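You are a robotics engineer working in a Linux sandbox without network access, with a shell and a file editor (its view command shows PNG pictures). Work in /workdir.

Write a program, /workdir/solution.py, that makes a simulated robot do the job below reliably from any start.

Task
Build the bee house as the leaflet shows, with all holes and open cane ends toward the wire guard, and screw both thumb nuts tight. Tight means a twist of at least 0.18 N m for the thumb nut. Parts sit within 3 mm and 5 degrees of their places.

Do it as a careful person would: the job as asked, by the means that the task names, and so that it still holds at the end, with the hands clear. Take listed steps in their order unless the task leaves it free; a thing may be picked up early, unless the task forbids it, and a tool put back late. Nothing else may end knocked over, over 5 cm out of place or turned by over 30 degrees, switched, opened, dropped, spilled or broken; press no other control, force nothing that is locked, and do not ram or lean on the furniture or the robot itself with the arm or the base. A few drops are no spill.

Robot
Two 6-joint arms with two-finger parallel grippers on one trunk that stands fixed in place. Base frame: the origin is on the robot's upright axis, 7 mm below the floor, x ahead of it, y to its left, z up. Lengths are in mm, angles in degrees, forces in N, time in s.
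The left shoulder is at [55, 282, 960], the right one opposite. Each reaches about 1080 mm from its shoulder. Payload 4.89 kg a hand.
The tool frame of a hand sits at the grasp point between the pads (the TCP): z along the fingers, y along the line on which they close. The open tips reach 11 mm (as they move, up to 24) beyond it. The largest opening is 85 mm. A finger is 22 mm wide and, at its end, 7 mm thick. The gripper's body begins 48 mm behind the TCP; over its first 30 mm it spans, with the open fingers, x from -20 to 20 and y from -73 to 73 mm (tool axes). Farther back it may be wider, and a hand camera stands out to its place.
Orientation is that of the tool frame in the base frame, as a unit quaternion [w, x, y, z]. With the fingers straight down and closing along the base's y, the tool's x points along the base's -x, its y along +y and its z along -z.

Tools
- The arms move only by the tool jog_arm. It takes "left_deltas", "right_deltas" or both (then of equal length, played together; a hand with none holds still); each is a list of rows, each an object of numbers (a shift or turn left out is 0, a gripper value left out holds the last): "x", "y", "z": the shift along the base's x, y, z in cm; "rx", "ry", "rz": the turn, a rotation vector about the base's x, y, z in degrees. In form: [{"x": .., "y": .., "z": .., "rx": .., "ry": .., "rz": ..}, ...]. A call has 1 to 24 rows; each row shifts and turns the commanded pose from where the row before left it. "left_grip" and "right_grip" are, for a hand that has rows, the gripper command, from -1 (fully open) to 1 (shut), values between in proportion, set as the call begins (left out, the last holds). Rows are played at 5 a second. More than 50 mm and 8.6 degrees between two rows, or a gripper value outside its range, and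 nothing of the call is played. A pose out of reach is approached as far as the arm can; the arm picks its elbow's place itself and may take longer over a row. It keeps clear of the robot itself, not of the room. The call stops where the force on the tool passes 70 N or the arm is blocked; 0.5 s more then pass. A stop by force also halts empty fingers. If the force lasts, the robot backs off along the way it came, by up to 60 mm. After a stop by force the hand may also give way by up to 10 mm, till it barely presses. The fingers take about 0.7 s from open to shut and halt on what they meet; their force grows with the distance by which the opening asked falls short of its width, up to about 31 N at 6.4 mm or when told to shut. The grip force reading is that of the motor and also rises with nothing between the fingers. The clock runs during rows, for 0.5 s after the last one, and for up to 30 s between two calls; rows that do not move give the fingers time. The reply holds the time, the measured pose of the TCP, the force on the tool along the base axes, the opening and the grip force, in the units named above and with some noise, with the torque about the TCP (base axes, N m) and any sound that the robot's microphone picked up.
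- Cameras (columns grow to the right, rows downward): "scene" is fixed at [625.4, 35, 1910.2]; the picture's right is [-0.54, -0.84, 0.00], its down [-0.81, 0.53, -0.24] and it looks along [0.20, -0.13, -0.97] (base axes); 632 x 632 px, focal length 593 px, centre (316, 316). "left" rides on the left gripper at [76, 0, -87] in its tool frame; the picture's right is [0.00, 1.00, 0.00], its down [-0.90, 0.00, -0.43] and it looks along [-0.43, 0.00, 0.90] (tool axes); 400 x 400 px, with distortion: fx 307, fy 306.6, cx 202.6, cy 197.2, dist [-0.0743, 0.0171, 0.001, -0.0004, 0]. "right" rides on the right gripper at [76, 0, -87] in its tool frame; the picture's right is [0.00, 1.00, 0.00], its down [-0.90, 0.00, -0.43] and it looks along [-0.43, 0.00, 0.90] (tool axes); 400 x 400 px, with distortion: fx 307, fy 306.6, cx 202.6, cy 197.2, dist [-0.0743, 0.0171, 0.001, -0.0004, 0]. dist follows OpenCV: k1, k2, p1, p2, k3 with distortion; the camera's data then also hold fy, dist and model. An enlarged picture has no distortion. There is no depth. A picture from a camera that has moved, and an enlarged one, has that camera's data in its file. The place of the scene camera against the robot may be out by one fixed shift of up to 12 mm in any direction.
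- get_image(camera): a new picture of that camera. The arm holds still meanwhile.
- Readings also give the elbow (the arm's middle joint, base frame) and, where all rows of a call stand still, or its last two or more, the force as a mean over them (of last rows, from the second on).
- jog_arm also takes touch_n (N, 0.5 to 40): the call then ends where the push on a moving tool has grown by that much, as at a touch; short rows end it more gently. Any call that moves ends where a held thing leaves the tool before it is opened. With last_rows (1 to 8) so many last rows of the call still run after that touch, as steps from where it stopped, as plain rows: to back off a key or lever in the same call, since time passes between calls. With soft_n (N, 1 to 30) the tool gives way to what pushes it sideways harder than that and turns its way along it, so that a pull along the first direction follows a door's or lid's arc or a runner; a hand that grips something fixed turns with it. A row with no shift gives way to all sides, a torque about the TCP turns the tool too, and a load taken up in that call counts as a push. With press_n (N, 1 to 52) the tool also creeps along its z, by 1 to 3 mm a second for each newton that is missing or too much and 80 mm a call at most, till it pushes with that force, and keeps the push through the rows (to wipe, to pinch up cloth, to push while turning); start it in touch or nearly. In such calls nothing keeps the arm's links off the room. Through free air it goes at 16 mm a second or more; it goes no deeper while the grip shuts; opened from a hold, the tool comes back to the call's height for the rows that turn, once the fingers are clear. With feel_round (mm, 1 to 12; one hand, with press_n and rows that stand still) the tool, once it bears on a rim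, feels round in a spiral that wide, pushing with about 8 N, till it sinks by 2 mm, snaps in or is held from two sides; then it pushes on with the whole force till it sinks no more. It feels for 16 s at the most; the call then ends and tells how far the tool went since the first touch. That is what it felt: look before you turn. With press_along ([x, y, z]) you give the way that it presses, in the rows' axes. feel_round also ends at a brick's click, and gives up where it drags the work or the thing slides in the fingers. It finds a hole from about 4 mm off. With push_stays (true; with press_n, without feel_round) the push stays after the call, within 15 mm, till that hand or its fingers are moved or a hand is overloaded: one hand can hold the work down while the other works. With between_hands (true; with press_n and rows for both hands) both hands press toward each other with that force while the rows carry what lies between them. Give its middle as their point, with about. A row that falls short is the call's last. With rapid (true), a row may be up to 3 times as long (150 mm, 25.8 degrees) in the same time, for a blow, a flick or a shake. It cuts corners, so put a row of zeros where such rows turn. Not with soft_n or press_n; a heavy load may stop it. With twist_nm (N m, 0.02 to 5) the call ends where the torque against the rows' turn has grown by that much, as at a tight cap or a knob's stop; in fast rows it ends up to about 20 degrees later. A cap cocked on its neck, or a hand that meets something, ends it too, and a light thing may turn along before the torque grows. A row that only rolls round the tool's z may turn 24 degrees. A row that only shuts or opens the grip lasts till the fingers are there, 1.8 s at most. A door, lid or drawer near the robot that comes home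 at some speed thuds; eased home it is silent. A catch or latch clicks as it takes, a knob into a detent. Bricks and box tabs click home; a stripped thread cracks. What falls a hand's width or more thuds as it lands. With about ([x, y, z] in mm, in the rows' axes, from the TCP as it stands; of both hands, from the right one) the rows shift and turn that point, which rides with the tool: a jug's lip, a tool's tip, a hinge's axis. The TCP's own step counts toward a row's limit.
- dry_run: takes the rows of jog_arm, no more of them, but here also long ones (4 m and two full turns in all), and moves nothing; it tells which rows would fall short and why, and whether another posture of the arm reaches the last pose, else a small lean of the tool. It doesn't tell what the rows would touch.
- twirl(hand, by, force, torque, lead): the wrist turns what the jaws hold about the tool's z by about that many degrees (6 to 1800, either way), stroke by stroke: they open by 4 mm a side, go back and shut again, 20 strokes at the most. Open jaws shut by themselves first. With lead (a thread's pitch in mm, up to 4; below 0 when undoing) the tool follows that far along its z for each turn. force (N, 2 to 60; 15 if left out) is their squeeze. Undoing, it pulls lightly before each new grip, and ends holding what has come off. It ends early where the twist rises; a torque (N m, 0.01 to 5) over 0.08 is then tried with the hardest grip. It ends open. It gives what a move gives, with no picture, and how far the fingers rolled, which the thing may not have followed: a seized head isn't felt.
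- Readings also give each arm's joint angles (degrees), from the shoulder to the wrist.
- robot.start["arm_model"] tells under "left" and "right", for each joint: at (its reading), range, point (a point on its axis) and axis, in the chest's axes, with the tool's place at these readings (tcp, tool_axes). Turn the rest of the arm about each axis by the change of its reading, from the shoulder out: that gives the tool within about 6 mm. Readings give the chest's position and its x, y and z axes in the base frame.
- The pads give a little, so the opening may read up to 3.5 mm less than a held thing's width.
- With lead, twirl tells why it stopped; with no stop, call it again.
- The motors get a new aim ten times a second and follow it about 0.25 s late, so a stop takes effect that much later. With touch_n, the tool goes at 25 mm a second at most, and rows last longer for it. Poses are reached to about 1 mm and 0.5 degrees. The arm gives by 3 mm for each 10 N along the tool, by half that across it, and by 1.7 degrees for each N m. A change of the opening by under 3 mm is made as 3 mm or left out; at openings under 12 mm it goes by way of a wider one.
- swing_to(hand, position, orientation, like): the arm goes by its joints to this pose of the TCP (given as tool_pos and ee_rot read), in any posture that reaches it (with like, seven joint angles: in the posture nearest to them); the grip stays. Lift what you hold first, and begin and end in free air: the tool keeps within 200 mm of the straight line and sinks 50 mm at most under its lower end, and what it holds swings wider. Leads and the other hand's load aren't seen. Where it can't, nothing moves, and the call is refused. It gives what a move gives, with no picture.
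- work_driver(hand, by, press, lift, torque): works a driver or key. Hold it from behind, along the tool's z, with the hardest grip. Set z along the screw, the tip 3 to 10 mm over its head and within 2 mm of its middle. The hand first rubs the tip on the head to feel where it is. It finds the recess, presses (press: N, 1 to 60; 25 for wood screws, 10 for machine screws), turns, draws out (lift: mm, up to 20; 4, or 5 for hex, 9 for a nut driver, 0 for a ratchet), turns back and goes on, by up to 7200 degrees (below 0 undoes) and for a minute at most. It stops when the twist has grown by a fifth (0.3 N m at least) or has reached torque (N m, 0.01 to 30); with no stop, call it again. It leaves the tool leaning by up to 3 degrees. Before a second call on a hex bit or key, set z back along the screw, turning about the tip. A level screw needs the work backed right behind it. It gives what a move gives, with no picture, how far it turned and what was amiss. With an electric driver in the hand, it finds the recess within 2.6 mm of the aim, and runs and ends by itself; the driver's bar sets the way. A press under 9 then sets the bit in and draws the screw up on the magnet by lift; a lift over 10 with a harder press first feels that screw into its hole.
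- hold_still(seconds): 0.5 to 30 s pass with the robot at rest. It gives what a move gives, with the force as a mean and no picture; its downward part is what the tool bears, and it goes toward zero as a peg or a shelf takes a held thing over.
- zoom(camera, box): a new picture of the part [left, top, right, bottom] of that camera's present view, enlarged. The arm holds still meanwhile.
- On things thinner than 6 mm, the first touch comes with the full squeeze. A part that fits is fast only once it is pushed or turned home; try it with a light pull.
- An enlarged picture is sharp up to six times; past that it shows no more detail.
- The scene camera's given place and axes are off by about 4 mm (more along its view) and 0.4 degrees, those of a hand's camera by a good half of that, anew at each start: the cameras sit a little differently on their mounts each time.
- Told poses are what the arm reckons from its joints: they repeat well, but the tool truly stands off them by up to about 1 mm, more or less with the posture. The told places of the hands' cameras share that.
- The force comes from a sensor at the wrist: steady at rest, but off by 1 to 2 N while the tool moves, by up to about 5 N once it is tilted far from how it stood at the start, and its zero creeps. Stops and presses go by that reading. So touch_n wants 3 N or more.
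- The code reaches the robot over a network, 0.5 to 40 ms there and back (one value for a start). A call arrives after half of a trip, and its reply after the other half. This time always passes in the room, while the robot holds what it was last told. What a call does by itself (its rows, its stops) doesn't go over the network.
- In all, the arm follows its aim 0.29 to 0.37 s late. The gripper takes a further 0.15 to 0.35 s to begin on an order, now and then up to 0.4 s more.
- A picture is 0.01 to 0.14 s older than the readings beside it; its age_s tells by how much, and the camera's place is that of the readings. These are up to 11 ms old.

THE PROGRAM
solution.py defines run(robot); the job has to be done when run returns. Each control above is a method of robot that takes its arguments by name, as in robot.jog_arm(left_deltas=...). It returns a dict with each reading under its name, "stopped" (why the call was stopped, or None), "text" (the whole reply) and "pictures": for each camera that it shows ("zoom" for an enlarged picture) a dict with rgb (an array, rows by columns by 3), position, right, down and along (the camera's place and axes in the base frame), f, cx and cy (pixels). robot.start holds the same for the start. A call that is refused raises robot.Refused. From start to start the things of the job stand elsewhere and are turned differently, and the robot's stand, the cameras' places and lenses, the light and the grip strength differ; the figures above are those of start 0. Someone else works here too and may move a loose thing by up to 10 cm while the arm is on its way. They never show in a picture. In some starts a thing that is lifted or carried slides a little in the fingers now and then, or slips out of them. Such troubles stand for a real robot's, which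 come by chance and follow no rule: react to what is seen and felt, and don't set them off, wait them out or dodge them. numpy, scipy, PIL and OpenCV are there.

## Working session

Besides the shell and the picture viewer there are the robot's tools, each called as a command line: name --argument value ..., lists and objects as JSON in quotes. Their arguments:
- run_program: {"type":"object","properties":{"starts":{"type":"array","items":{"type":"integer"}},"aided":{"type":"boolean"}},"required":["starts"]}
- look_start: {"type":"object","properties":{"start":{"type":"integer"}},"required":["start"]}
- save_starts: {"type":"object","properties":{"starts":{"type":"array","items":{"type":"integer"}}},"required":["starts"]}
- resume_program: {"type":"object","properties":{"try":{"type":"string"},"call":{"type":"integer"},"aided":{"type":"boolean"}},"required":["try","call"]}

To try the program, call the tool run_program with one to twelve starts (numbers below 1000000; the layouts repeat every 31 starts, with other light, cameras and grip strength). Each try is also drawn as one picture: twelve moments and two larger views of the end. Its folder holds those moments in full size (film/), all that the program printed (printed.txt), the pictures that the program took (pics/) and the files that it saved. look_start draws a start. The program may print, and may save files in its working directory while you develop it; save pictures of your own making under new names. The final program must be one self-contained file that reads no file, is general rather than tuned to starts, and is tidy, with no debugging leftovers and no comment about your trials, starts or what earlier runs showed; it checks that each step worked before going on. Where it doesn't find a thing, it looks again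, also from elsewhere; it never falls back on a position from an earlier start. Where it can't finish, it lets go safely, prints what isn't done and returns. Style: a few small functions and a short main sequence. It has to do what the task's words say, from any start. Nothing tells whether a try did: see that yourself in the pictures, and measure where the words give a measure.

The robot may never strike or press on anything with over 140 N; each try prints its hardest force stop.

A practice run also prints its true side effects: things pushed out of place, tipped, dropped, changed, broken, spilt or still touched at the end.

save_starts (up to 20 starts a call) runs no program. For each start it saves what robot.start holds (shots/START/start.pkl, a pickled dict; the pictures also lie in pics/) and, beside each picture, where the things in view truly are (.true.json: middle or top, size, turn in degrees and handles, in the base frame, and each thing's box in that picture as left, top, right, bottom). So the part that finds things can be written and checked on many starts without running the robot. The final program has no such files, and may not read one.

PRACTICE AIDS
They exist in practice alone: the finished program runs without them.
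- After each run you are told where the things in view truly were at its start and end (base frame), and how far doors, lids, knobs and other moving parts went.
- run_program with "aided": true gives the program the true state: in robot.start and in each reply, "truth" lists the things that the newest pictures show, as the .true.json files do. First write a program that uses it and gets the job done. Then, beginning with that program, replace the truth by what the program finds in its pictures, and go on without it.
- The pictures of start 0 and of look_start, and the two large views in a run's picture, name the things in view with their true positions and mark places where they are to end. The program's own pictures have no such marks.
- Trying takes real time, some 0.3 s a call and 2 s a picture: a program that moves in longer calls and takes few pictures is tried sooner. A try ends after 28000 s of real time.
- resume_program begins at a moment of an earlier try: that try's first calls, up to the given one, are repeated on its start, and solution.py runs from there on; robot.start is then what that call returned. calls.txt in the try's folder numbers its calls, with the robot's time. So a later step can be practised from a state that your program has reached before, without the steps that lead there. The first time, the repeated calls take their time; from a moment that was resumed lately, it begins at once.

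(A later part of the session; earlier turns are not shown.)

View /workdir/tmp/a.png

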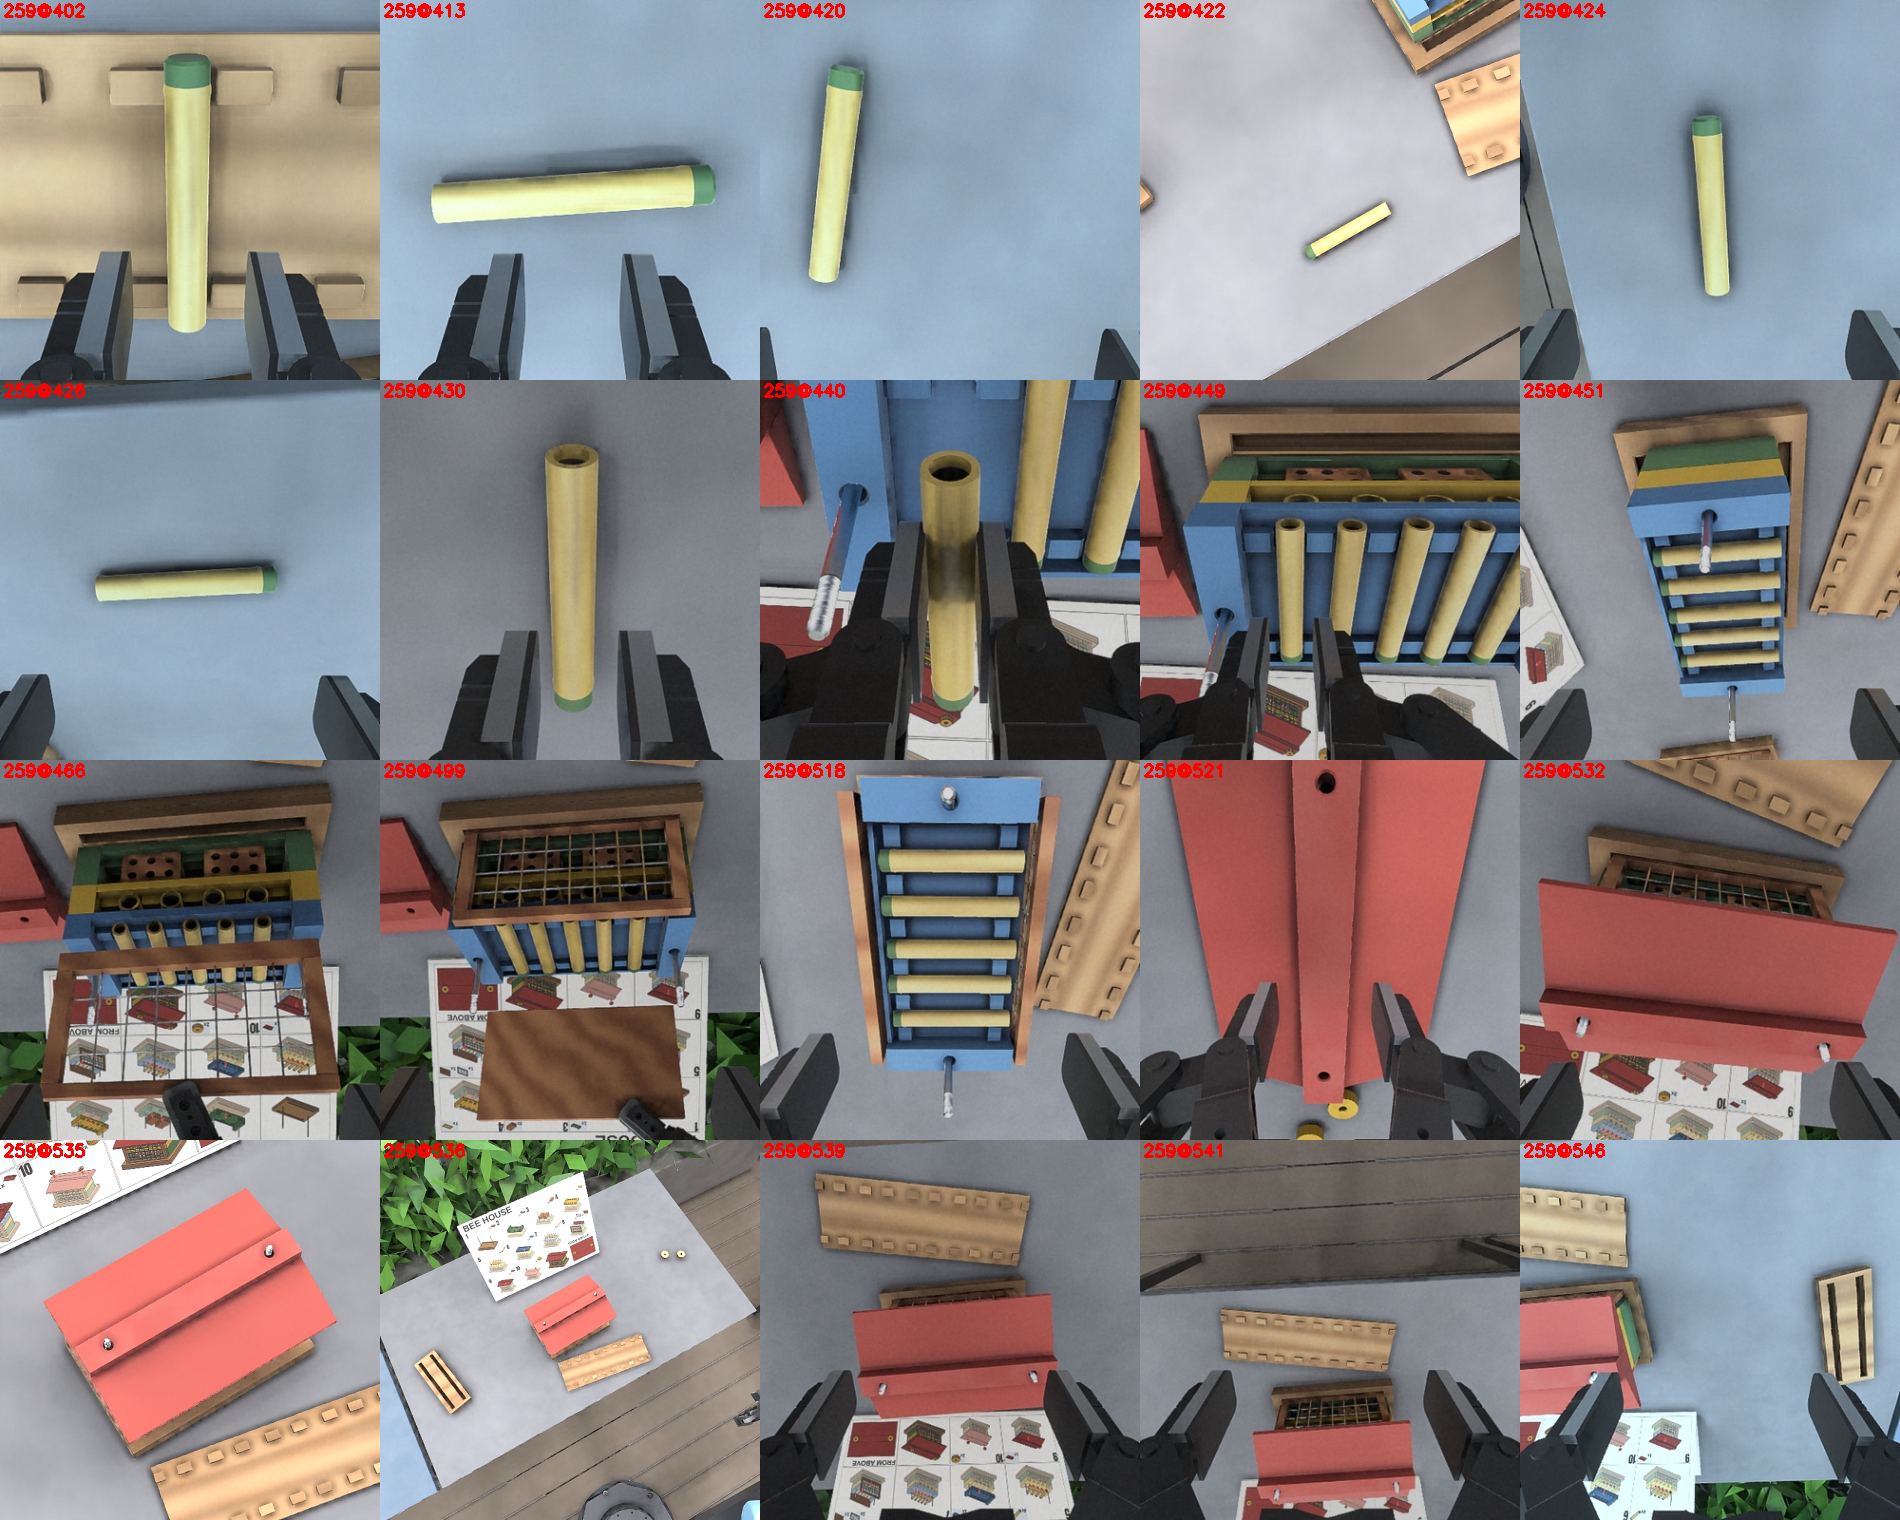

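```bash
cd /workdir; cat src/30_vision.py
```

```text
# -------------------------------------------------------------------------------------- vision

ON_TABLE = np.array([8, 8, 0.01, 0.001, 0.001, 6])  # how far a fit is likely to shift and turn a thing
AT_ANY_HEIGHT = np.array([8, 8, 10, 0.001, 0.001, 6])
ANYHOW = np.array([8, 8, 8, 5, 5, 6])
COARSE, FINE, CLOSE = (5, 3, 2, 1.2), (3, 2.5, 1.5, 0.8, 0.6), (1.2, 0.8, 0.6, 0.5)  # how far fits look for edges
FOUND, SURE = 0.4, 0.6  # the least merit of a true match, and one that no false match reaches


def told_pose(picture):
    T = shift(*picture["position"])
    T[:3, :3] = Rotation.from_matrix(np.c_[picture["right"], picture["down"], picture["along"]]).as_matrix()
    return T


class Camera:
    """A camera, fixed or on an arm.  T is how it truly sits against its told place."""

    def __init__(self, robot, name, arm=None):
        self.robot, self.name, self.arm, self.T = robot, name, arm, np.eye(4)
        self.lens, self.cast = robot.start["pictures"][name], None
        self.fixing = inv(self.carrier()) @ told_pose(self.lens)

    def carrier(self):
        return self.arm.T if self.arm else np.eye(4)

    def balanced(self, image):
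        """The image as a multiple of the grey that the table showed in the first one."""
        if self.cast is None:
            colours = image[::4, ::4].reshape(-1, 3)
            greys = colours[(colours.min(1) > 0.72 * colours.max(1)) & (colours.max(1) < 235)]
            self.cast = np.median(greys[greys[:, 2] >= np.percentile(greys[:, 2], 65)], axis=0)
        return image / self.cast

    def picture(self, points=None, margin=0.0):
        """An enlarged picture of the points with a margin, or of the whole view."""
        size = len(self.lens["rgb"])
        low, high = np.zeros(2), np.full(2, size)
        if points is not None:
            q = placed(inv(self.carrier() @ self.fixing @ self.T), points)
            depth = np.maximum(q[:, 2:], 10)
            rays = np.clip([(q[:, :2] + s * margin) / depth for s in SIDES], -1, 1).reshape(-1, 2)
            rays *= 1 + self.lens.get("dist", [0])[0] * (rays ** 2).sum(1, keepdims=True)
            pixels = np.clip(rays * self.lens["f"] + [self.lens["cx"], self.lens["cy"]], 0, size)
            low, high = pixels.min(0), pixels.max(0)
        half = max(size / 12, *(high - low) / 2)
        middle = np.clip((low + high) / 2, half, size - half)
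        return self.robot.zoom(camera=self.name, box=np.r_[middle - half, middle + half].tolist())["pictures"]["zoom"]


class View:
    """One picture, with its camera and the things that may hide each other in it."""

    def __init__(self, picture, camera, things):
        self.camera, self.things, self.f, self.told = camera, things, picture["f"], told_pose(picture)
        self.centre = np.array([picture["cx"], picture["cy"]]) - 0.5
        self.image = cv2.GaussianBlur(picture["rgb"].astype("f4"), (0, 0), 0.8)
        self.size = np.array(self.image.shape[1::-1])
        hue, saturation, value = cv2.split(cv2.cvtColor(camera.balanced(self.image), cv2.COLOR_RGB2HSV))
        masks = {colour: ((hue - h0) % 360 <= h1 - h0) & (saturation >= s0) & (saturation <= s1)
                 & (value >= v0) & (value <= v1) for colour, (h0, h1, s0, s1, v0, v1) in COLOURS.items()}
        self.masks = np.array([masks[colour] | masks[IN_GLARE.get(colour, colour)] for colour in COLOURS])
        self.known = np.zeros(self.image.shape[:2], "u1")
        self.gaps = self.edge_distances()

    def ignore(self, things):
        """Let the edges of these things no longer count as a sign of anything else."""
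        for thing in things:
            for edge in placed_edges(thing.T, Sight(self, thing).edges):
                ends, scale = self.pixels(edge[:3] + np.outer(SIDES, edge[3:]))
                cv2.polylines(self.known, [ends.round().astype("i4")], False, 1, max(2, round(2.5 / scale[0])))
        self.gaps = self.edge_distances()

    def edge_distances(self):
        """For each of 12 directions, how far each pixel is from an edge that runs that way."""
        dx, dy = cv2.Sobel(self.image, -1, 1, 0), cv2.Sobel(self.image, -1, 0, 1)
        across = np.degrees(np.arctan2(2 * (dx * dy).sum(2), (dx * dx - dy * dy).sum(2))) / 2
        edge = cv2.Canny(self.image.astype("u1"), 22, 45, L2gradient=True) > 255 * self.known
        away = [~(edge & (abs((across - way) % 180 - 90) < 20)) for way in range(0, 180, 15)]
        return np.array([cv2.distanceTransform(a.astype("u1"), cv2.DIST_L2, 3) for a in away])

    @property
    def T(self):
        return self.told @ self.camera.T

    def pixels(self, points):
        """The pixels of points, and the size of a pixel at each."""
        q = placed(inv(self.T), points)
        scale = np.maximum(q[..., 2], 1) / self.f
        return q[..., :2] / scale[..., None] + self.centre, scale

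    def ways(self, edges):
        return unit(self.pixels(edges[:, :3] + 0.1 * edges[:, 3:])[0] - self.pixels(edges[:, :3])[0])

    def inside(self, pixels, border=4):
        return ((pixels >= border) & (pixels < self.size - 1 - border)).all(-1)

    def read(self, maps, layers, points, outside):
        pixels = self.pixels(points)[0]
        u, v = np.moveaxis(np.clip(pixels + 0.5, 0, self.size - 1).astype(int), -1, 0)
        return np.where(self.inside(pixels, 0), maps[layers, v, u], outside)

    def shows(self, points, thing, own_margin=None):
        shown = self.inside(self.pixels(points)[0])
        for other in self.things:
            if other is not thing:
                shown[shown] = ~hidden_by(other, points[shown], self.T[:3, 3], -1 if other.kind == "robot" else 0.3)
        if own_margin is not None:
            shown[shown] = ~hidden_by(thing, points[shown], self.T[:3, 3], own_margin)
        return shown


def hidden_by(thing, points, eye, margin):
    rays = unit(points - eye)
    hidden = norm(np.cross(rays, thing.middle - eye), axis=1) < thing.shape.radius + 3
    if hidden.any():
        back = inv(thing.T)
        hidden[hidden] = thing.shape.hides(placed(back, points[hidden]), placed(back, eye), margin)
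    return hidden


def placed_edges(T, edges):
    return np.c_[placed(T, edges[:, :3]), edges[:, 3:] @ T[:3, :3].T]


class Sight:
    """The edges of one thing in one view, and where the picture has them."""

    def __init__(self, view, thing):
        self.view, self.thing = view, thing
        edges = thing.shape.outline(placed(inv(thing.T), view.T[:3, 3]))
        self.edges = edges[view.shows(placed(thing.T, edges[:, :3]), thing)]
        self.trust = np.where(self.edges[:, 2] < thing.shape.low[2] + 0.1, 0.3, 1.0)

    def match(self, reach):
        """Look across each edge for the nearest strong change of colour, about reach mm far."""
        edges = placed_edges(self.thing.T, self.edges)
        pixels, scale = self.view.pixels(edges[:, :3])
        way = self.view.ways(edges)
        self.normal, self.width = way[:, ::-1] * [1, -1], max(1.5, reach / np.median(scale))
        steps = np.arange(-2 * self.width - 1, 2 * self.width + 1.1, 0.5)
        line = pixels[:, None] + self.normal[:, None] * steps[:, None]
        colour = np.mean([cv2.remap(self.view.image, (line + k * way[:, None]).astype("f4"), None, cv2.INTER_CUBIC,
                                    borderMode=cv2.BORDER_REPLICATE) for k in (-1.2, 0, 1.2)], axis=0)
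        slope = norm(colour[:, 2:] - colour[:, :-2], axis=2)
        before, here, after = slope[:, :-2], slope[:, 1:-1], slope[:, 2:]
        merit = ((here > before) & (here >= after) & (here > 5)) * here * np.exp(-0.5 * (steps[2:-2] / self.width) ** 2)
        best = np.arange(len(edges)), merit.argmax(1)
        fine = 0.25 * (before - after)[best] / np.minimum((before - 2 * here + after)[best], -1e-6)
        self.found = merit[best] > 0
        self.target = pixels + self.normal * (self.found * (steps[2:-2][best[1]] + fine))[:, None]

    def misses(self):
        """How many pixels each edge point is off, and how that grows as the point shifts."""
        points = placed(self.thing.T, self.edges[:, :3])
        pixels, scale = self.view.pixels(points)
        depth = -((pixels - self.view.centre) * self.normal).sum(1) / self.view.f
        growth = np.c_[self.normal, depth] / scale[:, None] @ self.view.T[:3, :3].T
        return ((pixels - self.target) * self.normal).sum(1), points, growth, scale

    def hits(self):
        """For each edge point, whether the picture has an edge there."""
        self.match(0.8)
        miss, points, _, scale = self.misses()
        known = self.view.read(self.view.known[None], 0, points, 0)
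        return self.found & (abs(miss) < np.maximum(1.0, 0.6 / scale)) & (known == 0)


def sights_of(pairs):
    return [sight for sight in (Sight(*pair) for pair in pairs) if len(sight.edges) > 5]


def merit_of(views, things):
    """From 0 to 1: how well the things' edges and colours match the views."""
    hits, tints = [hit for sight in sights_of(product(views, things)) for hit in sight.hits()], []
    for view, thing in product(views, things):
        points = placed(thing.T, thing.spots)
        shown = view.shows(points, thing, -0.5)
        tints += list(view.read(view.masks, thing.colours[shown], points[shown], 0))
    return sum(hits) / (len(hits) + 8) * (sum(tints) + 0.5) / (len(tints) + 1)


def fit(pairs, freedoms, reaches=FINE):
    """Move things and camera mounts till the edges of the (view, thing) pairs match the pictures.

    A freedom is (bodies that move as one, the frame they move in, the likely size of the move)."""
    sights = sights_of(pairs)
    stiffness = np.concatenate([spread for _, _, spread in freedoms]) ** -2.0
    total = np.zeros(len(stiffness))
    for reach, softness in product(reaches, (0.9, 0.5, 0.35)):
        H, b = np.diag(stiffness), stiffness * total
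        for sight in sights:
            if softness == 0.9:
                sight.match(reach)
            miss, points, growth, scale = sight.misses()
            J = np.hstack([((sight.thing in bodies) - (sight.view.camera in bodies))
                           * levers(sight.view.T if frame is None else frame, points, growth)
                           for bodies, frame, _ in freedoms])
            doubt = (1 + (miss / (softness * sight.width)) ** 2) ** 2 * (1 + (0.4 / scale) ** 2)
            weight = sight.found * sight.trust / doubt
            H, b = H + J.T @ (J * weight[:, None]), b + J.T @ (weight * miss)
        change = -np.linalg.solve(H, b)
        total += change
        for (bodies, frame, _), step in zip(freedoms, change.reshape(-1, 6)):
            move = shift(*step[:3]) @ turn(*step[3:])
            for body in bodies:
                body.T = body.T @ move if frame is None else frame @ move @ inv(frame) @ body.T


def levers(frame, points, growth):
    return np.c_[growth @ frame[:3, :3], np.radians(np.cross(points - frame[:3, 3], growth) @ frame[:3, :3])]


def features(things, T, eye):
    """Some edge points and coloured spots that the eye would see with the first thing at T."""
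    move = T @ inv(things[0].T)
    eye = placed(inv(move), eye)
    edges = np.vstack([placed_edges(t.T, t.shape.contours(placed(inv(t.T), eye))) for t in things])
    edges = edges[::1 + len(edges) // 260]
    points = np.vstack([edges[:, :3]] + [placed(t.T, t.spots) for t in things])
    shown = ~np.any([hidden_by(t, points, eye, -0.5) for t in things], axis=0)
    lines, dots = shown[:len(edges)], shown[len(edges):]
    colours = np.concatenate([t.colours for t in things])
    return placed_edges(move, edges[lines]), placed(move, points[len(edges):][dots]), colours[dots]


def edge_score(view, edges, shifts, slack):
    """For each shift, how well the edges lie within slack of like edges in the picture."""
    there = placed_edges(shift(*shifts.mean(0)), edges)
    ways = np.round(bearing(view.ways(there).T) / 15).astype(int) % 12
    gaps = view.read(view.gaps, ways, edges[:, :3] + shifts[:, None], 999) * view.pixels(there[:, :3])[1]
    return np.maximum(0, 1 - gaps / slack).sum(1) / (len(edges) + 1)


def guesses(views, things, poses, shifts, slack):
    """Score the things at each pose and shift by colours and edges; the best shift of each pose."""
    found = []
    for T in poses:
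        seen = [(view, *features(things, T, view.T[:3, 3] - shifts.mean(0))) for view in views]
        tints = np.hstack([view.read(view.masks, colours, dots + shifts[:, None], 0.5)
                           for view, _, dots, colours in seen])
        tint = tints.sum(1) / max(1, tints.shape[1])
        likely = np.flatnonzero(tint > max(0.5, tint.max() - 0.25))
        if len(likely):
            by_edges = sum(edge_score(view, edges, shifts[likely], slack) for view, edges, _, _ in seen)
            score = tint[likely] ** 2 * by_edges
            found.append((score.max(), shift(*shifts[likely[score.argmax()]]) @ T))
    return found


def keep_best(things, found):
    """Leave the things at the best of some (merit, pose) and return that merit."""
    merit, T = max(found, key=lambda guess: guess[0], default=(0.0, things[0].T))
    put(things, T)
    return merit


def refined(views, things, T, spread, reaches=FINE):
    """Fit the things, beginning at the pose T.  Returns (merit, pose)."""
    put(things, T)
    fit(product(views, things), [(things, shift(*things[0].middle) @ turn(z=bearing(T[:3, 0])), spread)], reaches)
    return merit_of(views, things), things[0].T


def best_guess(views, things, found, spread=ON_TABLE, reaches=COARSE):
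    """Fit the best few guesses, leave the things at the best of those and return its merit."""
    chosen, corners = [], things[0].shape.corners
    for _, T in sorted(found, key=lambda guess: -guess[0]):
        if len(chosen) < 4 and all(abs(placed(T - other, corners)).max() > 10 for other in chosen):
            chosen.append(T)
    return keep_best(things, [refined(views, things, T, spread, reaches) for T in chosen])


def grid(xs, ys, zs=(0.0,)):
    return np.stack(np.meshgrid(xs, ys, zs), -1).reshape(-1, 3).astype(float)


def likely_places(view, thing, rest, table, stacked):
    """Where the thing's colour shows over the bare table or, if stacked, on top of other things."""
    step = 3 if thing.kind in ("nut", "cane") else 5
    heights = table + np.arange(0, 170 if stacked else 1, 2 * step)
    places = grid(np.arange(400, 1300, step), np.arange(-830, 830, step), heights)
    tops = places + UP * np.median(placed(rest, thing.spots)[:, 2])
    main = np.flatnonzero(np.bincount(thing.colours) > len(thing.colours) / 4)
    mask = cv2.dilate(view.masks[main].any(0).astype("u1"), np.ones((5, 5)))
    likely = view.read(mask[None], 0, tops, 0) > 0
    places, tops = places[likely], tops[likely]
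    gaps = np.full(len(places), 99.0)
    for other in view.things:
        near = norm(places - other.middle, axis=1) < other.shape.radius + 50
        if other.name not in ("robot", "leaflet"):
            gaps[near] = np.minimum(gaps[near], other.shape.distance(placed(inv(other.T), places[near])))
    likely = (places[:, 2] == table) | (gaps < 0.3 * thing.shape.radius) if stacked else gaps > 5
    likely[likely] = view.shows(tops[likely], thing)
    return places[likely]


def search_table(view, things, rest, table, stacked=False):
    """Search all of the table that the view shows, away from the things that are known already."""
    first = things[0]
    span = 180 if first.kind in ("roof", "floor", "tray", "holder") else 360
    if first.kind == "nut" and abs(rest[2, 2]) > 0.5:
        span = 1
    poses = [turn(z=yaw - 90) @ rest for yaw in range(0, span, 4)]
    put(things, NOWHERE)
    places = likely_places(view, first, rest, table, stacked)
    cells = np.unique(places // [200, 200, 9999], axis=0, return_inverse=True)[1].ravel()
    groups = [places[cells == cell] for cell in set(cells) if (cells == cell).sum() > 6]
    found = [guess for group in groups for guess in guesses([view], things, poses, group, 8)]
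    return best_guess([view], things, found, ANYHOW if stacked else ON_TABLE)


def search_near(views, things, spread=ON_TABLE):
    """Search level, within 35 mm of where the things are thought to be."""
    poses = [moved(things[0].T, np.r_[0, 0, 0, 0, 0, yaw]) for yaw in np.arange(-6, 7, 2)]
    offsets = np.linspace(-35, 35, 29)
    return best_guess(views, things, guesses(views, things, poses, grid(offsets, offsets), 6), spread)


def search_freely(views, things):
    """Search at any height and tilt, by ever smaller random steps."""
    thing, random = things[0], np.random.default_rng(0)
    middle, angles = shift(*thing.shape.middle), {"cane": [22, 0, 14], "nut": [25, 25, 0]}.get(thing.kind, [18, 18, 18])
    for size in (1, 1, 0.7, 0.5, 0.35, 0.25, 0.15):
        turns = np.vstack([0 * UP, random.uniform(-size, size, (30, 3)) * angles])
        poses = [thing.T @ middle @ turn(*t) @ inv(middle) for t in turns]
        found = guesses(views, things, poses, random.uniform(-size, size, (1500, 3)) * 25, 1 + 8 * size)
        keep_best(things, found)
    return best_guess(views, things, found, ANYHOW)
```

```bash
cd /workdir; cat src/40_arm.py; cat dev/mkresume.py; cat dev/build.sh
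```

```text
# ---------------------------------------------------------------------------------------- arms

DOWN = turn(y=180)
ROW_UNITS = np.array([10, 10, 10, 1, 1, 1])
UPPER_ARM, FOREARM, WRIST_OFFSET, WRIST_LINK, HAND_LENGTH = 425.0, 392.0, 134.0, 100.0, 242.0
LINK_SIZES = (UPPER_ARM + 60, 75), (FOREARM + 60, 68), (WRIST_OFFSET + 55, 66), (WRIST_LINK + 55, 66), (110, 48)
LINKS = [Shape(cylinders=[((0, 0, -65), (0, 0, length), radius)]) for length, radius in LINK_SIZES]


def tip_of(width):
    """How far the finger tips reach beyond the TCP at an opening."""
    return np.sqrt(57.49 ** 2 - (width / 2 - 5.7) ** 2) - 33


@lru_cache(None)
def hand_shape(width):
    h, t = width / 2, tip_of(width)
    finger = [(11, [(h, t), (h + 6.6, t), (h + 6.6, t - 37.5), (h, t - 37.5)]),
              (7.5, [(h + 5, t - 6.3), (h + 11.1, t - 6.3), (h + 13.1, t - 11.3), (h + 13.1, t - 38), (h + 5, t - 38)]),
              (14, [(h + 1, t - 38), (h + 14, t - 38), (h + 32, t - 45), (h + 38, t - 60), (h / 2, t - 60)]),
              (18, [(h / 2, t - 60), (h + 38, t - 60), (64 + h / 5, -66), (64 + h / 5, -92), (5, -92)])]
    solids = [prism([(s * y, z) for y, z in outline], 0, -x, x) for x, outline in finger for s in SIDES]
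    solids += [prism([(-20, -48), (20, -48), (42, -80), (42, -100), (-42, -100), (-42, -80)], 0, -20, 20),
               prism([(63, -92), (84, -82), (100, -106), (78, -117)], 1, -15, 15),
               prism([(30, -118), (72, -98), (76, -106), (30, -128)], 1, -6, 6), box(-56, -30, -17, 17, -122, -83)]
    return Shape(solids, [((0, 0, -135), (0, 0, -97), 38.5)])


@lru_cache(None)
def pad_shape(width):
    """The pads as the hand's own camera sees them."""
    h, t = width / 2, tip_of(width)
    outline = [(-11, t - 37.5), (11, t - 37.5), (11, t - 4), (7, t), (-7, t), (-11, t - 4)]
    return Shape([prism(outline, 1, s * h, s * (h + 1.6)) for s in SIDES],
                 marks=[box(11, 11, s * (h + 1.6), s * (h + 6.7), t - 37.5, t - 4)[[1, 2, 6, 5]] for s in SIDES])


def body(shape, T):
    """A passing stand-in for a piece of the robot or for what it carries."""
    thing = Thing("robot", "robot", shape, [])
    thing.T = T
    return thing


def pointing(start, end, y=(0.31, 0.57, 0.76)):
    z = unit(end - start)
    x = unit(np.cross(y, z))
    return np.vstack([np.c_[x, np.cross(z, x), z, start], [0, 0, 0, 1]])


def line(A, B, pace=45.0, long_way=False):
    """Eased poses from A to B.  What is level at both ends stays level."""
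    q = Rotation.from_matrix((B @ inv(A))[:3, :3]).as_quat()
    yaw = wrapped(2 * bearing(q[[3, 2]]))
    tilt, way = turn_of(turn(z=-yaw) @ B @ inv(A)), B[:3, 3] - A[:3, 3]
    yaw -= long_way * np.copysign(360, yaw)
    count = int(max(norm(way) / pace, np.hypot(yaw, norm(tilt)) / min(8.2, pace / 3)))
    parts = np.cumsum([0.3, 0.7, *[1] * count, 0.6, 0.3, 0.1]) / (count + 2)
    return [moved(moved(A, np.r_[part * way, part * tilt]), np.r_[0, 0, 0, 0, 0, part * yaw]) for part in parts]


def is_level(T):
    """Whether the fingers close one above the other at a tool pose."""
    return abs(T[2, 1]) > 0.8


def short_of(T, distance):
    """A pose on the way to a hold: over it, or behind it if it is level."""
    return T @ shift(z=-distance) if is_level(T) else shift(z=distance) @ T


class Arm:
    """One arm: its readings, the pose it was last sent to (aim) and the thing it holds."""

    def __init__(self, robot, name):
        self.robot, self.name, self.held, self.grasp = robot, name, None, None
        self.shoulder = np.add(robot.start["chest position"], robot.start["arm_model"][name]["point"][0])
        self.side = np.sign(self.shoulder[1])
        self.home = shift(*self.shoulder + [310, 30 * self.side, -90]) @ DOWN
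        self.read(robot.start)
        self.aim = self.T
        self.camera = Camera(robot, name, self)

    def read(self, reply):
        self.T = shift(*reply[f"{self.name}_tool_pos"])
        self.T[:3, :3] = Rotation.from_quat(np.roll(reply[f"{self.name}_ee_rot"], -1)).as_matrix()
        self.force, self.torque = (np.array(reply[f"{self.name}_ft_{what}"]) for what in ("force", "torque"))
        self.width = float(np.clip(reply[f"{self.name}_grip_width"], 0, 86))
        if self.held:
            self.held.T = self.T @ inv(self.grasp)

    @property
    def at_home(self):
        return norm(self.T[:3, 3] - self.home[:3, 3]) < 10

    def wrist_of(self, T):
        """For tool poses: the wrist's three joints from the forearm on, and the elbow's axis."""
        last = T[..., :3, 3] - HAND_LENGTH * T[..., :3, 2]
        x, y, _ = np.moveaxis(last - self.shoulder, -1, 0)
        heading = np.arctan2(y, x) + self.side * np.arcsin(WRIST_OFFSET / np.maximum(np.hypot(x, y), WRIST_OFFSET))
        axis = np.stack([-np.sin(heading), np.cos(heading), 0 * heading], -1)
        middle = last - WRIST_LINK * unit(np.cross(T[..., :3, 2], axis))
        return middle + self.side * WRIST_OFFSET * axis, middle, last, axis

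    def spin_of(self, T):
        _, middle, last, _ = self.wrist_of(T)
        return bearing([((middle - last) * T[..., :3, k]).sum(-1) for k in (0, 1)])

    def elbow_of(self, wrist, axis):
        way, span = unit(wrist - self.shoulder), norm(wrist - self.shoulder, axis=-1, keepdims=True)
        foot = np.minimum(UPPER_ARM, (UPPER_ARM ** 2 - FOREARM ** 2 + span ** 2) / (2 * span))
        return self.shoulder + foot * way + np.sqrt(UPPER_ARM ** 2 - foot ** 2) * np.cross(way, axis)

    def spare_reach(self, T):
        """How much farther the arm could stretch at tool poses; below 0 where it can't take them."""
        def pitch(link):
            return bearing([np.cross(link, axis)[..., 2], link[..., 2]])

        first, middle, last, axis = self.wrist_of(T)
        span, bend = first - self.shoulder, pitch(last - middle) - pitch(first - self.elbow_of(first, axis))
        easy = (abs(self.spin_of(T)) < 171) & (abs((axis * T[..., :3, 2]).sum(-1)) < 0.9)
        easy &= (bend < 177) & (np.cross(span, axis)[..., 2] > 150)
        return np.where(easy, UPPER_ARM + FOREARM - 7 - norm(span, axis=-1), -999.0)

    def drawn_in(self, T):
        """The pose, shifted level toward the shoulder as far as the arm's length demands."""
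        span = self.wrist_of(T)[0] - self.shoulder
        excess = norm(span[:2]) - np.sqrt(max(0, (UPPER_ARM + FOREARM - 7.5) ** 2 - span[2] ** 2))
        return shift(*-max(0, excess) * unit(span[:2])) @ T

    def bodies(self, T=None, width=None):
        """The hand and the links at a tool pose."""
        T, width = self.T if T is None else T, self.width if width is None else width
        first, middle, last, axis = self.wrist_of(T)
        elbow = self.elbow_of(first, axis)
        ends = [(self.shoulder + middle - first, elbow + middle - first), (elbow, first), (first, middle),
                (middle, last), (last, T[:3, 3])]
        return [body(hand_shape(round(width)), T)] + [body(link, pointing(*end)) for link, end in zip(LINKS, ends)]

    def row(self, T):
        """The row that moves the aim on to a pose."""
        row = (step_between(self.aim, T) / ROW_UNITS).round(2)
        self.aim = moved(self.aim, row * ROW_UNITS)
        return dict(zip(("x", "y", "z", "rx", "ry", "rz"), row.tolist()))

    def jog(self, poses, width=None, **options):
        """Go through the poses, five a second.  Returns why the arm stopped short, or None."""
        if width is not None:
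            options[f"{self.name}_grip"] = float(np.clip(1 - 2 * width / 85, -1, 1))
        for start in range(0, len(poses), 24):
            options[f"{self.name}_deltas"] = [self.row(T) for T in poses[start:start + 24]]
            reply = self.robot.jog_arm(**options)
            self.read(reply)
            if reply["stopped"]:
                self.aim = self.T
                if "left the tool" in reply["stopped"]:
                    self.held = None
                    raise Trouble(f"something slipped out of the {self.name} hand")
                return reply["stopped"]
        return None

    def move(self, poses, width=None):
        """Go through the poses in free air."""
        stop = self.jog(poses + poses[-1:], width)
        if stop or norm(self.T[:3, 3] - self.aim[:3, 3]) > 6:
            self.aim = self.T
            raise Trouble(f"the {self.name} arm stopped short ({stop})")

    def grip(self, width):
        self.jog([self.aim], width)

    def rise(self, height):
        """Go straight up, slowly at first."""
        first, top = (self.drawn_in(shift(z=z) @ self.aim) for z in (min(height, 25), height))
        self.move(line(self.aim, first, 8)[:-2] + line(first, top, 16)[1:])

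    def let_go(self, opening, height):
        self.held = None
        self.grip(max(opening, self.width + 4))
        if is_level(self.aim):
            self.move(line(self.aim, short_of(self.aim, height), 10))
        self.rise(height)

    def rub(self, poses):
        """Go through the poses pressing lightly down, as far as that works, and lift off."""
        with suppress(Trouble):  # a loss of touch is reported as a slip
            self.jog([self.aim] * 2 + poses, press_n=6, press_along=[0, 0, -1])
        with suppress(Trouble):
            self.jog(line(self.aim, shift(z=15) @ self.aim, 6))
        self.aim = self.T

    def settle(self, T):
        """Come to a pose as closely as the joints' play allows, by dropping onto it anew."""
        self.move(line(self.aim, T, 20))
        points = placed(inv(self.grasp), self.held.shape.corners * [0.8, 0.8, 0]) if self.held else np.zeros((1, 3))
        for k in range(6):
            if norm((placed(self.T, points) - placed(T, points))[:, :2], axis=1).max() < 0.6 + 0.05 * k:
                break
            self.move([shift(z=4) @ self.aim, moved(self.aim, 0.5 * step_between(self.T, T))])
        note('settled', k, step_between(self.T, T))

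    def lower(self, depth, force=5.0, way=-UP):
        """Go down, or another way, by feel.  Returns how much of the depth was left at the touch."""
        goal = self.T[:3, 3] @ way + depth
        heights = np.r_[np.arange(depth, 9, -5.0)[1:], np.arange(min(8, depth - 1), 0, -2.0), 0]
        self.jog([shift(*(depth - height) * way) @ self.aim for height in heights], touch_n=force)
        note('lowered', depth, 'left', round(goal - self.T[:3, 3] @ way, 1), self.force, self.torque)
        return goal - self.T[:3, 3] @ way
# mkresume.py TAG CALL body.py -> builds solution.py that restores the last state before CALL and runs body's probe(bench)
from lib import *
import base64,os
tag,call=sys.argv[1],int(sys.argv[2]); S=states(tag); k=max(i for i in S if i<=call); L=records(tag)
st=decoded(L[0][2]); st={a:b for a,b in st.items() if a not in('truth','text')}; st['pictures']={c:dict(p,rgb=[0]*len(p['rgb'])) for c,p in st['pictures'].items()}
blob=base64.b64encode(pickle.dumps((S[k],st))).decode()
open('/workdir/tmp/probe.py','w').write(f'''
import base64, pickle
_S,_start=pickle.loads(base64.b64decode("{blob}"))
def resumed(robot):
    now=robot.start; robot.start=_start; b=Bench(robot); _restore(b,_S)
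    for a in b.arms:
        if a.held and (now[a.name+'_grip_width']<3 or now[a.name+'_grasp_force']<3): a.held=None
        a.read(now); a.aim=a.T
    return b
'''+open(sys.argv[3]).read()+'\ndef run(robot): probe(resumed(robot))\n')
os.system('/workdir/dev/build.sh dev tmp/probe.py'); print('state',k)
#!/bin/bash
# build.sh final | dev [probe.py]
cd /workdir
if [ "$1" = final ]; then cat src/*.py | grep -v '^\s*note(' > solution.py; else cat src/*.py dev/state.py $2 dev/wrap.py > solution.py; fi
python -m py_compile solution.py && wc -l solution.py
```

```bash
cd /workdir; cat src/20_kit.py; ls runs/034_start259 | head -20; ls runs/034_start259/film
```

```text
# ------------------------------------------------------------------------------------- the kit
# A part's frame is that of the finished house: x along the ridge, y toward the back panel, z up.
# Its origin is in the middle of the underside; that of a cane is in the middle of its axis.

ROD_X, ROD_TOP = 91.0, 177.6
FLOOR_TOP, SLOT_Y, SLOT_BOTTOM = 24.0, 58.0, 12.0
ROOF_TOP, NUT_TOP, PANEL_END, PANEL_TOP, RACK_PITCH = 42.0, 15.3, 95.0, 110.4, 33.0
UPRIGHT, TURNED, FLIPPED, TIPPED = np.eye(4), turn(z=180), turn(y=180), turn(x=90)
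NOWHERE = np.eye(4)  # the pose of what has not been found: under the robot, in nothing's way
COLOURS = {  # the ranges of hue, of saturation and of brightness against the table's
    "red": (-12, 14, 0.33, 1, 0.3, 9), "wood": (14, 44, 0.22, 0.72, 0.36, 9), "yellow": (37, 66, 0.28, 1, 0.3, 9),
    "brass": (35, 82, 0.2, 1, 0.3, 9), "cane": (31, 64, 0.15, 0.68, 0.3, 9), "green": (58, 160, 0.13, 1, 0.2, 9),
    "blue": (192, 228, 0.26, 1, 0.3, 9), "paper": (0, 360, 0, 0.19, 1.12, 9), "cream": (37, 66, 0.1, 1, 1.12, 9),
    "dark": (0, 360, 0, 1, 0, 0.42)}
IN_GLARE = {"brass": "paper", "yellow": "cream"}  # what a shiny colour may look like


def spots(colour, xs, ys, zs):
    return [(colour, point) for point in product(xs, ys, zs)]


class Thing:
    """A shape with spots of known colour on it, and its pose T.

    twins are the turns that leave it the same, doubles those that leave it nearly so,
    and rests are the poses in which it can lie on a table."""

    def __init__(self, name, kind, shape, coloured, twins=(), doubles=(), rests=()):
        self.name, self.kind, self.shape, self.T = name, kind, shape, NOWHERE
        self.colours = np.array([list(COLOURS).index(colour) for colour, _ in coloured], int)
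        self.spots = np.array([point for _, point in coloured], float)
        self.twins, self.doubles = ([shift(*shape.middle) @ T @ shift(*-shape.middle) for T in (UPRIGHT, *turns)]
                                    for turns in (twins, doubles))
        self.rests = [shift(z=-placed(T, shape.corners)[:, 2].min()) @ T for T in (UPRIGHT, *rests)]
        self.seat = self.holder = self.source = None

    @property
    def middle(self):
        return placed(self.T, self.shape.middle)


def corners_of(things):
    return np.vstack([placed(thing.T, thing.shape.corners) for thing in things])


def put(things, T):
    """Move things as one, so that the first comes to the pose T."""
    move = T @ inv(things[0].T)
    for thing in things:
        thing.T = move @ thing.T


def pegs(end, centres, gaps, top):
    starts, ends = np.r_[-end, centres + gaps / 2], np.r_[centres - gaps / 2, end]
    return [box(x0, x1, 31 * s, 41 * s, 0, top) for x0, x1 in zip(starts, ends) for s in SIDES]


def make_floor():
    slots = [box(-95.7, 95.7, s * SLOT_Y - 5.1, s * SLOT_Y + 5.1, FLOOR_TOP, 0)[:4] for s in SIDES]
    rods = [((s * ROD_X, 0, FLOOR_TOP - 5), (s * ROD_X, 0, ROD_TOP - 1), 3.0) for s in SIDES]
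    shape = Shape([box(-115, 115, -75, 75, 0, FLOOR_TOP)], rods, slots)
    coloured = spots("wood", (-108, -70, -25, 25, 70, 108), (-69, -40, -14, 14, 40, 69), [FLOOR_TOP])
    return Thing("floor", "floor", shape, coloured, [TURNED])


def make_tray(colour, height, count, pitch, width, peg_top):
    nests = (np.arange(count) - (count - 1) / 2) * pitch
    solids = [box(-102, 102, -50, 50, 0, 8), box(-90, 90, 46.5, 50, 0, 17), *pegs(80, nests, width + 1.2, peg_top)]
    solids += [box(80 * s, 102 * s, -50, 50, 0, height) for s in SIDES]
    shape = Shape(solids, marks=[ring((s * ROD_X, 0, height), 3.95) for s in SIDES])
    coloured = spots(colour, (-94, 94), (-43, -25, 25, 43), [height]) + spots(colour, (-50, 0, 50), (-15, 15), [8])
    tray = Thing(f"{colour} tray", "tray", shape, coloured, doubles=[TURNED])
    tray.nests = nests
    return tray


def make_block():
    holes = [ring((x, -45, z), 3.8, 1, 12) for x, z in product((-16, 0, 16), (9.5, 24.5))]
    coloured = spots("wood", (-20, 0, 20), (-39, -13, 13, 39), (0, 34))
    coloured += spots("wood", (-26, 26), (-35, 0, 35), (12, 22))
    coloured += spots("dark", (-16, 0, 16), [-45], (9.5, 24.5)) + spots("wood", (-16, 0, 16), [45], (9.5, 24.5))
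    shape = Shape([box(-26, 26, -45, 45, 0, 34)], marks=holes)
    return Thing("drilled block", "block", shape, coloured, [FLIPPED], [TURNED], [turn(y=90), TIPPED, TIPPED @ TURNED])


def make_cane(name, radius):
    bore = ring((0, -45, 0), radius - 2, 1)[np.r_[1:10, 8:1:-1]]
    shape = Shape(cylinders=[((0, -45, 0), (0, 39, 0), radius), ((0, 39, 0), (0, 45, 0), radius)], marks=[bore])
    bands = [("cane", y) for y in (-41, -20, 0, 18, 35)] + [("green", 42)]
    coloured = [(colour, point) for colour, y in bands for point in ring((0, y, 0), radius, 1, 12)]
    return Thing(name, "cane", shape, coloured, doubles=[TURNED])


def make_panel(name, open_frame):
    solids, wires, twins = [box(-PANEL_END, PANEL_END, -4.5, 4.5, 0, PANEL_TOP)], [], [TURNED]
    coloured = spots("wood", (-85, -45, 0, 45, 85), [0], (0, PANEL_TOP))
    coloured += spots("wood", (-89, 89), (-4.5, 4.5), (30, 55, 80))
    coloured += spots("wood", (-60, 0, 60), (-4.5, 4.5), (13, 105))
    if open_frame:
        solids = [box(-PANEL_END, PANEL_END, -4.5, 4.5, *z) for z in ((0, 16), (100.4, PANEL_TOP))]
        solids += [box(83 * s, PANEL_END * s, -4.5, 4.5, 0, PANEL_TOP) for s in SIDES]
        wires = [np.array([(-80, 0, z), (80, 0, z)]) for z in (37.5, 58.5, 79.5)]
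    else:
        twins += [FLIPPED, FLIPPED @ TURNED]
    return Thing(name, "panel", Shape(solids, marks=wires), coloured, twins, [FLIPPED] * open_frame, [TIPPED])


def make_roof():
    solids = [prism([(-85, 0), (85, 0), (85, 7), (15, 28), (-15, 28), (-85, 7)], 0, -120, 120),
              box(-120, 120, -15, 15, 0, ROOF_TOP)]
    shape = Shape(solids, marks=[ring((s * ROD_X, 0, ROOF_TOP), 3.9) for s in SIDES])
    xs = (-112, -60, 0, 60, 112)
    coloured = spots("red", xs, (-78, 78), (0, 9.2)) + spots("red", xs, [0], (0, ROOF_TOP))
    return Thing("roof", "roof", shape, coloured, [TURNED])


def make_nut():
    shape = Shape(cylinders=[((0, 0, 5.3), (0, 0, NUT_TOP), 13.85), ((0, 0, 0), (0, 0, 5.3), 7.5)],
                  marks=[ring((0, 0, z), 4.0) for z in (0, NUT_TOP)])
    coloured = [("brass", point) for z in (5.3, NUT_TOP) for point in ring((0, 0, z), 10, 2, 8)]
    twins = [turn(z=yaw) for yaw in range(30, 360, 30)]
    return Thing("thumb nut", "nut", shape, coloured, twins, [FLIPPED], [TIPPED, FLIPPED])


def make_rack():
    nests = np.arange(-4, 5) * RACK_PITCH
    solids = [box(-151, 151, -50, 50, 0, 6), *pegs(152, nests, 19.5, 11)]
    coloured = spots("wood", np.linspace(-145, 145, 11), (-44, 44), [6]) + spots("cane", nests, (-25, 25), [15])
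    return Thing("cane rack", "holder", Shape(solids), coloured, doubles=[TURNED])


def make_stand():
    coloured = spots("wood", (-100, -50, 0, 50, 100), (-35, 35), [20]) + spots("wood", (-80, 0, 80), (-22, 22), [114])
    return Thing("panel stand", "holder", Shape([box(-105, 105, -40, 40, 0, 20)]), coloured, doubles=[TURNED])


def make_leaflet():
    sheet = [("paper", (0.5 * s, y, 0.866 * s)) for y, s in product((-204, -100, 0, 100, 204), (5, 100, 200, 294))]
    return Thing("leaflet", "holder", Shape([prism([(0, 0), (150, 260), (150, 0)], 1, -210, 210)]), sheet)


def make_parts():
    """The parts in the leaflet's order, each with its seat on the floor."""
    layers = [(make_tray("green", 44, 2, 72, 52, 17), [make_block() for _ in range(2)]),
              (make_tray("yellow", 30, 4, 35, 18, 15.5), [make_cane("thick cane", 9.0) for _ in range(4)]),
              (make_tray("blue", 25, 5, 29, 13, 14.5), [make_cane("thin cane", 6.5) for _ in range(5)])]
    seats, height = [], FLOOR_TOP
    for tray, fillers in layers:
        seats.append((tray, shift(z=height)))
        seats += [(filler, shift(x, 0, height + 8 - filler.shape.low[2])) for filler, x in zip(fillers, tray.nests)]
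        height += tray.shape.high[2]
    seats += [(make_panel("wire guard", True), shift(0, -SLOT_Y, SLOT_BOTTOM)),
              (make_panel("back panel", False), shift(0, SLOT_Y, SLOT_BOTTOM)), (make_roof(), shift(z=height))]
    seats += [(make_nut(), shift(s * ROD_X, 0, height + ROOF_TOP)) for s in SIDES]
    for part, seat in seats:
        part.seat = seat
    return [part for part, _ in seats]
calls.txt
film
film.png
pics
printed.txt
solution.py
00_0s.png
01_84s.png
02_132s.png
03_243s.png
04_340s.png
05_543s.png
06_759s.png
07_1105s.png
08_1292s.png
09_1593s.png
10_1865s.png
11_2237s.png
```

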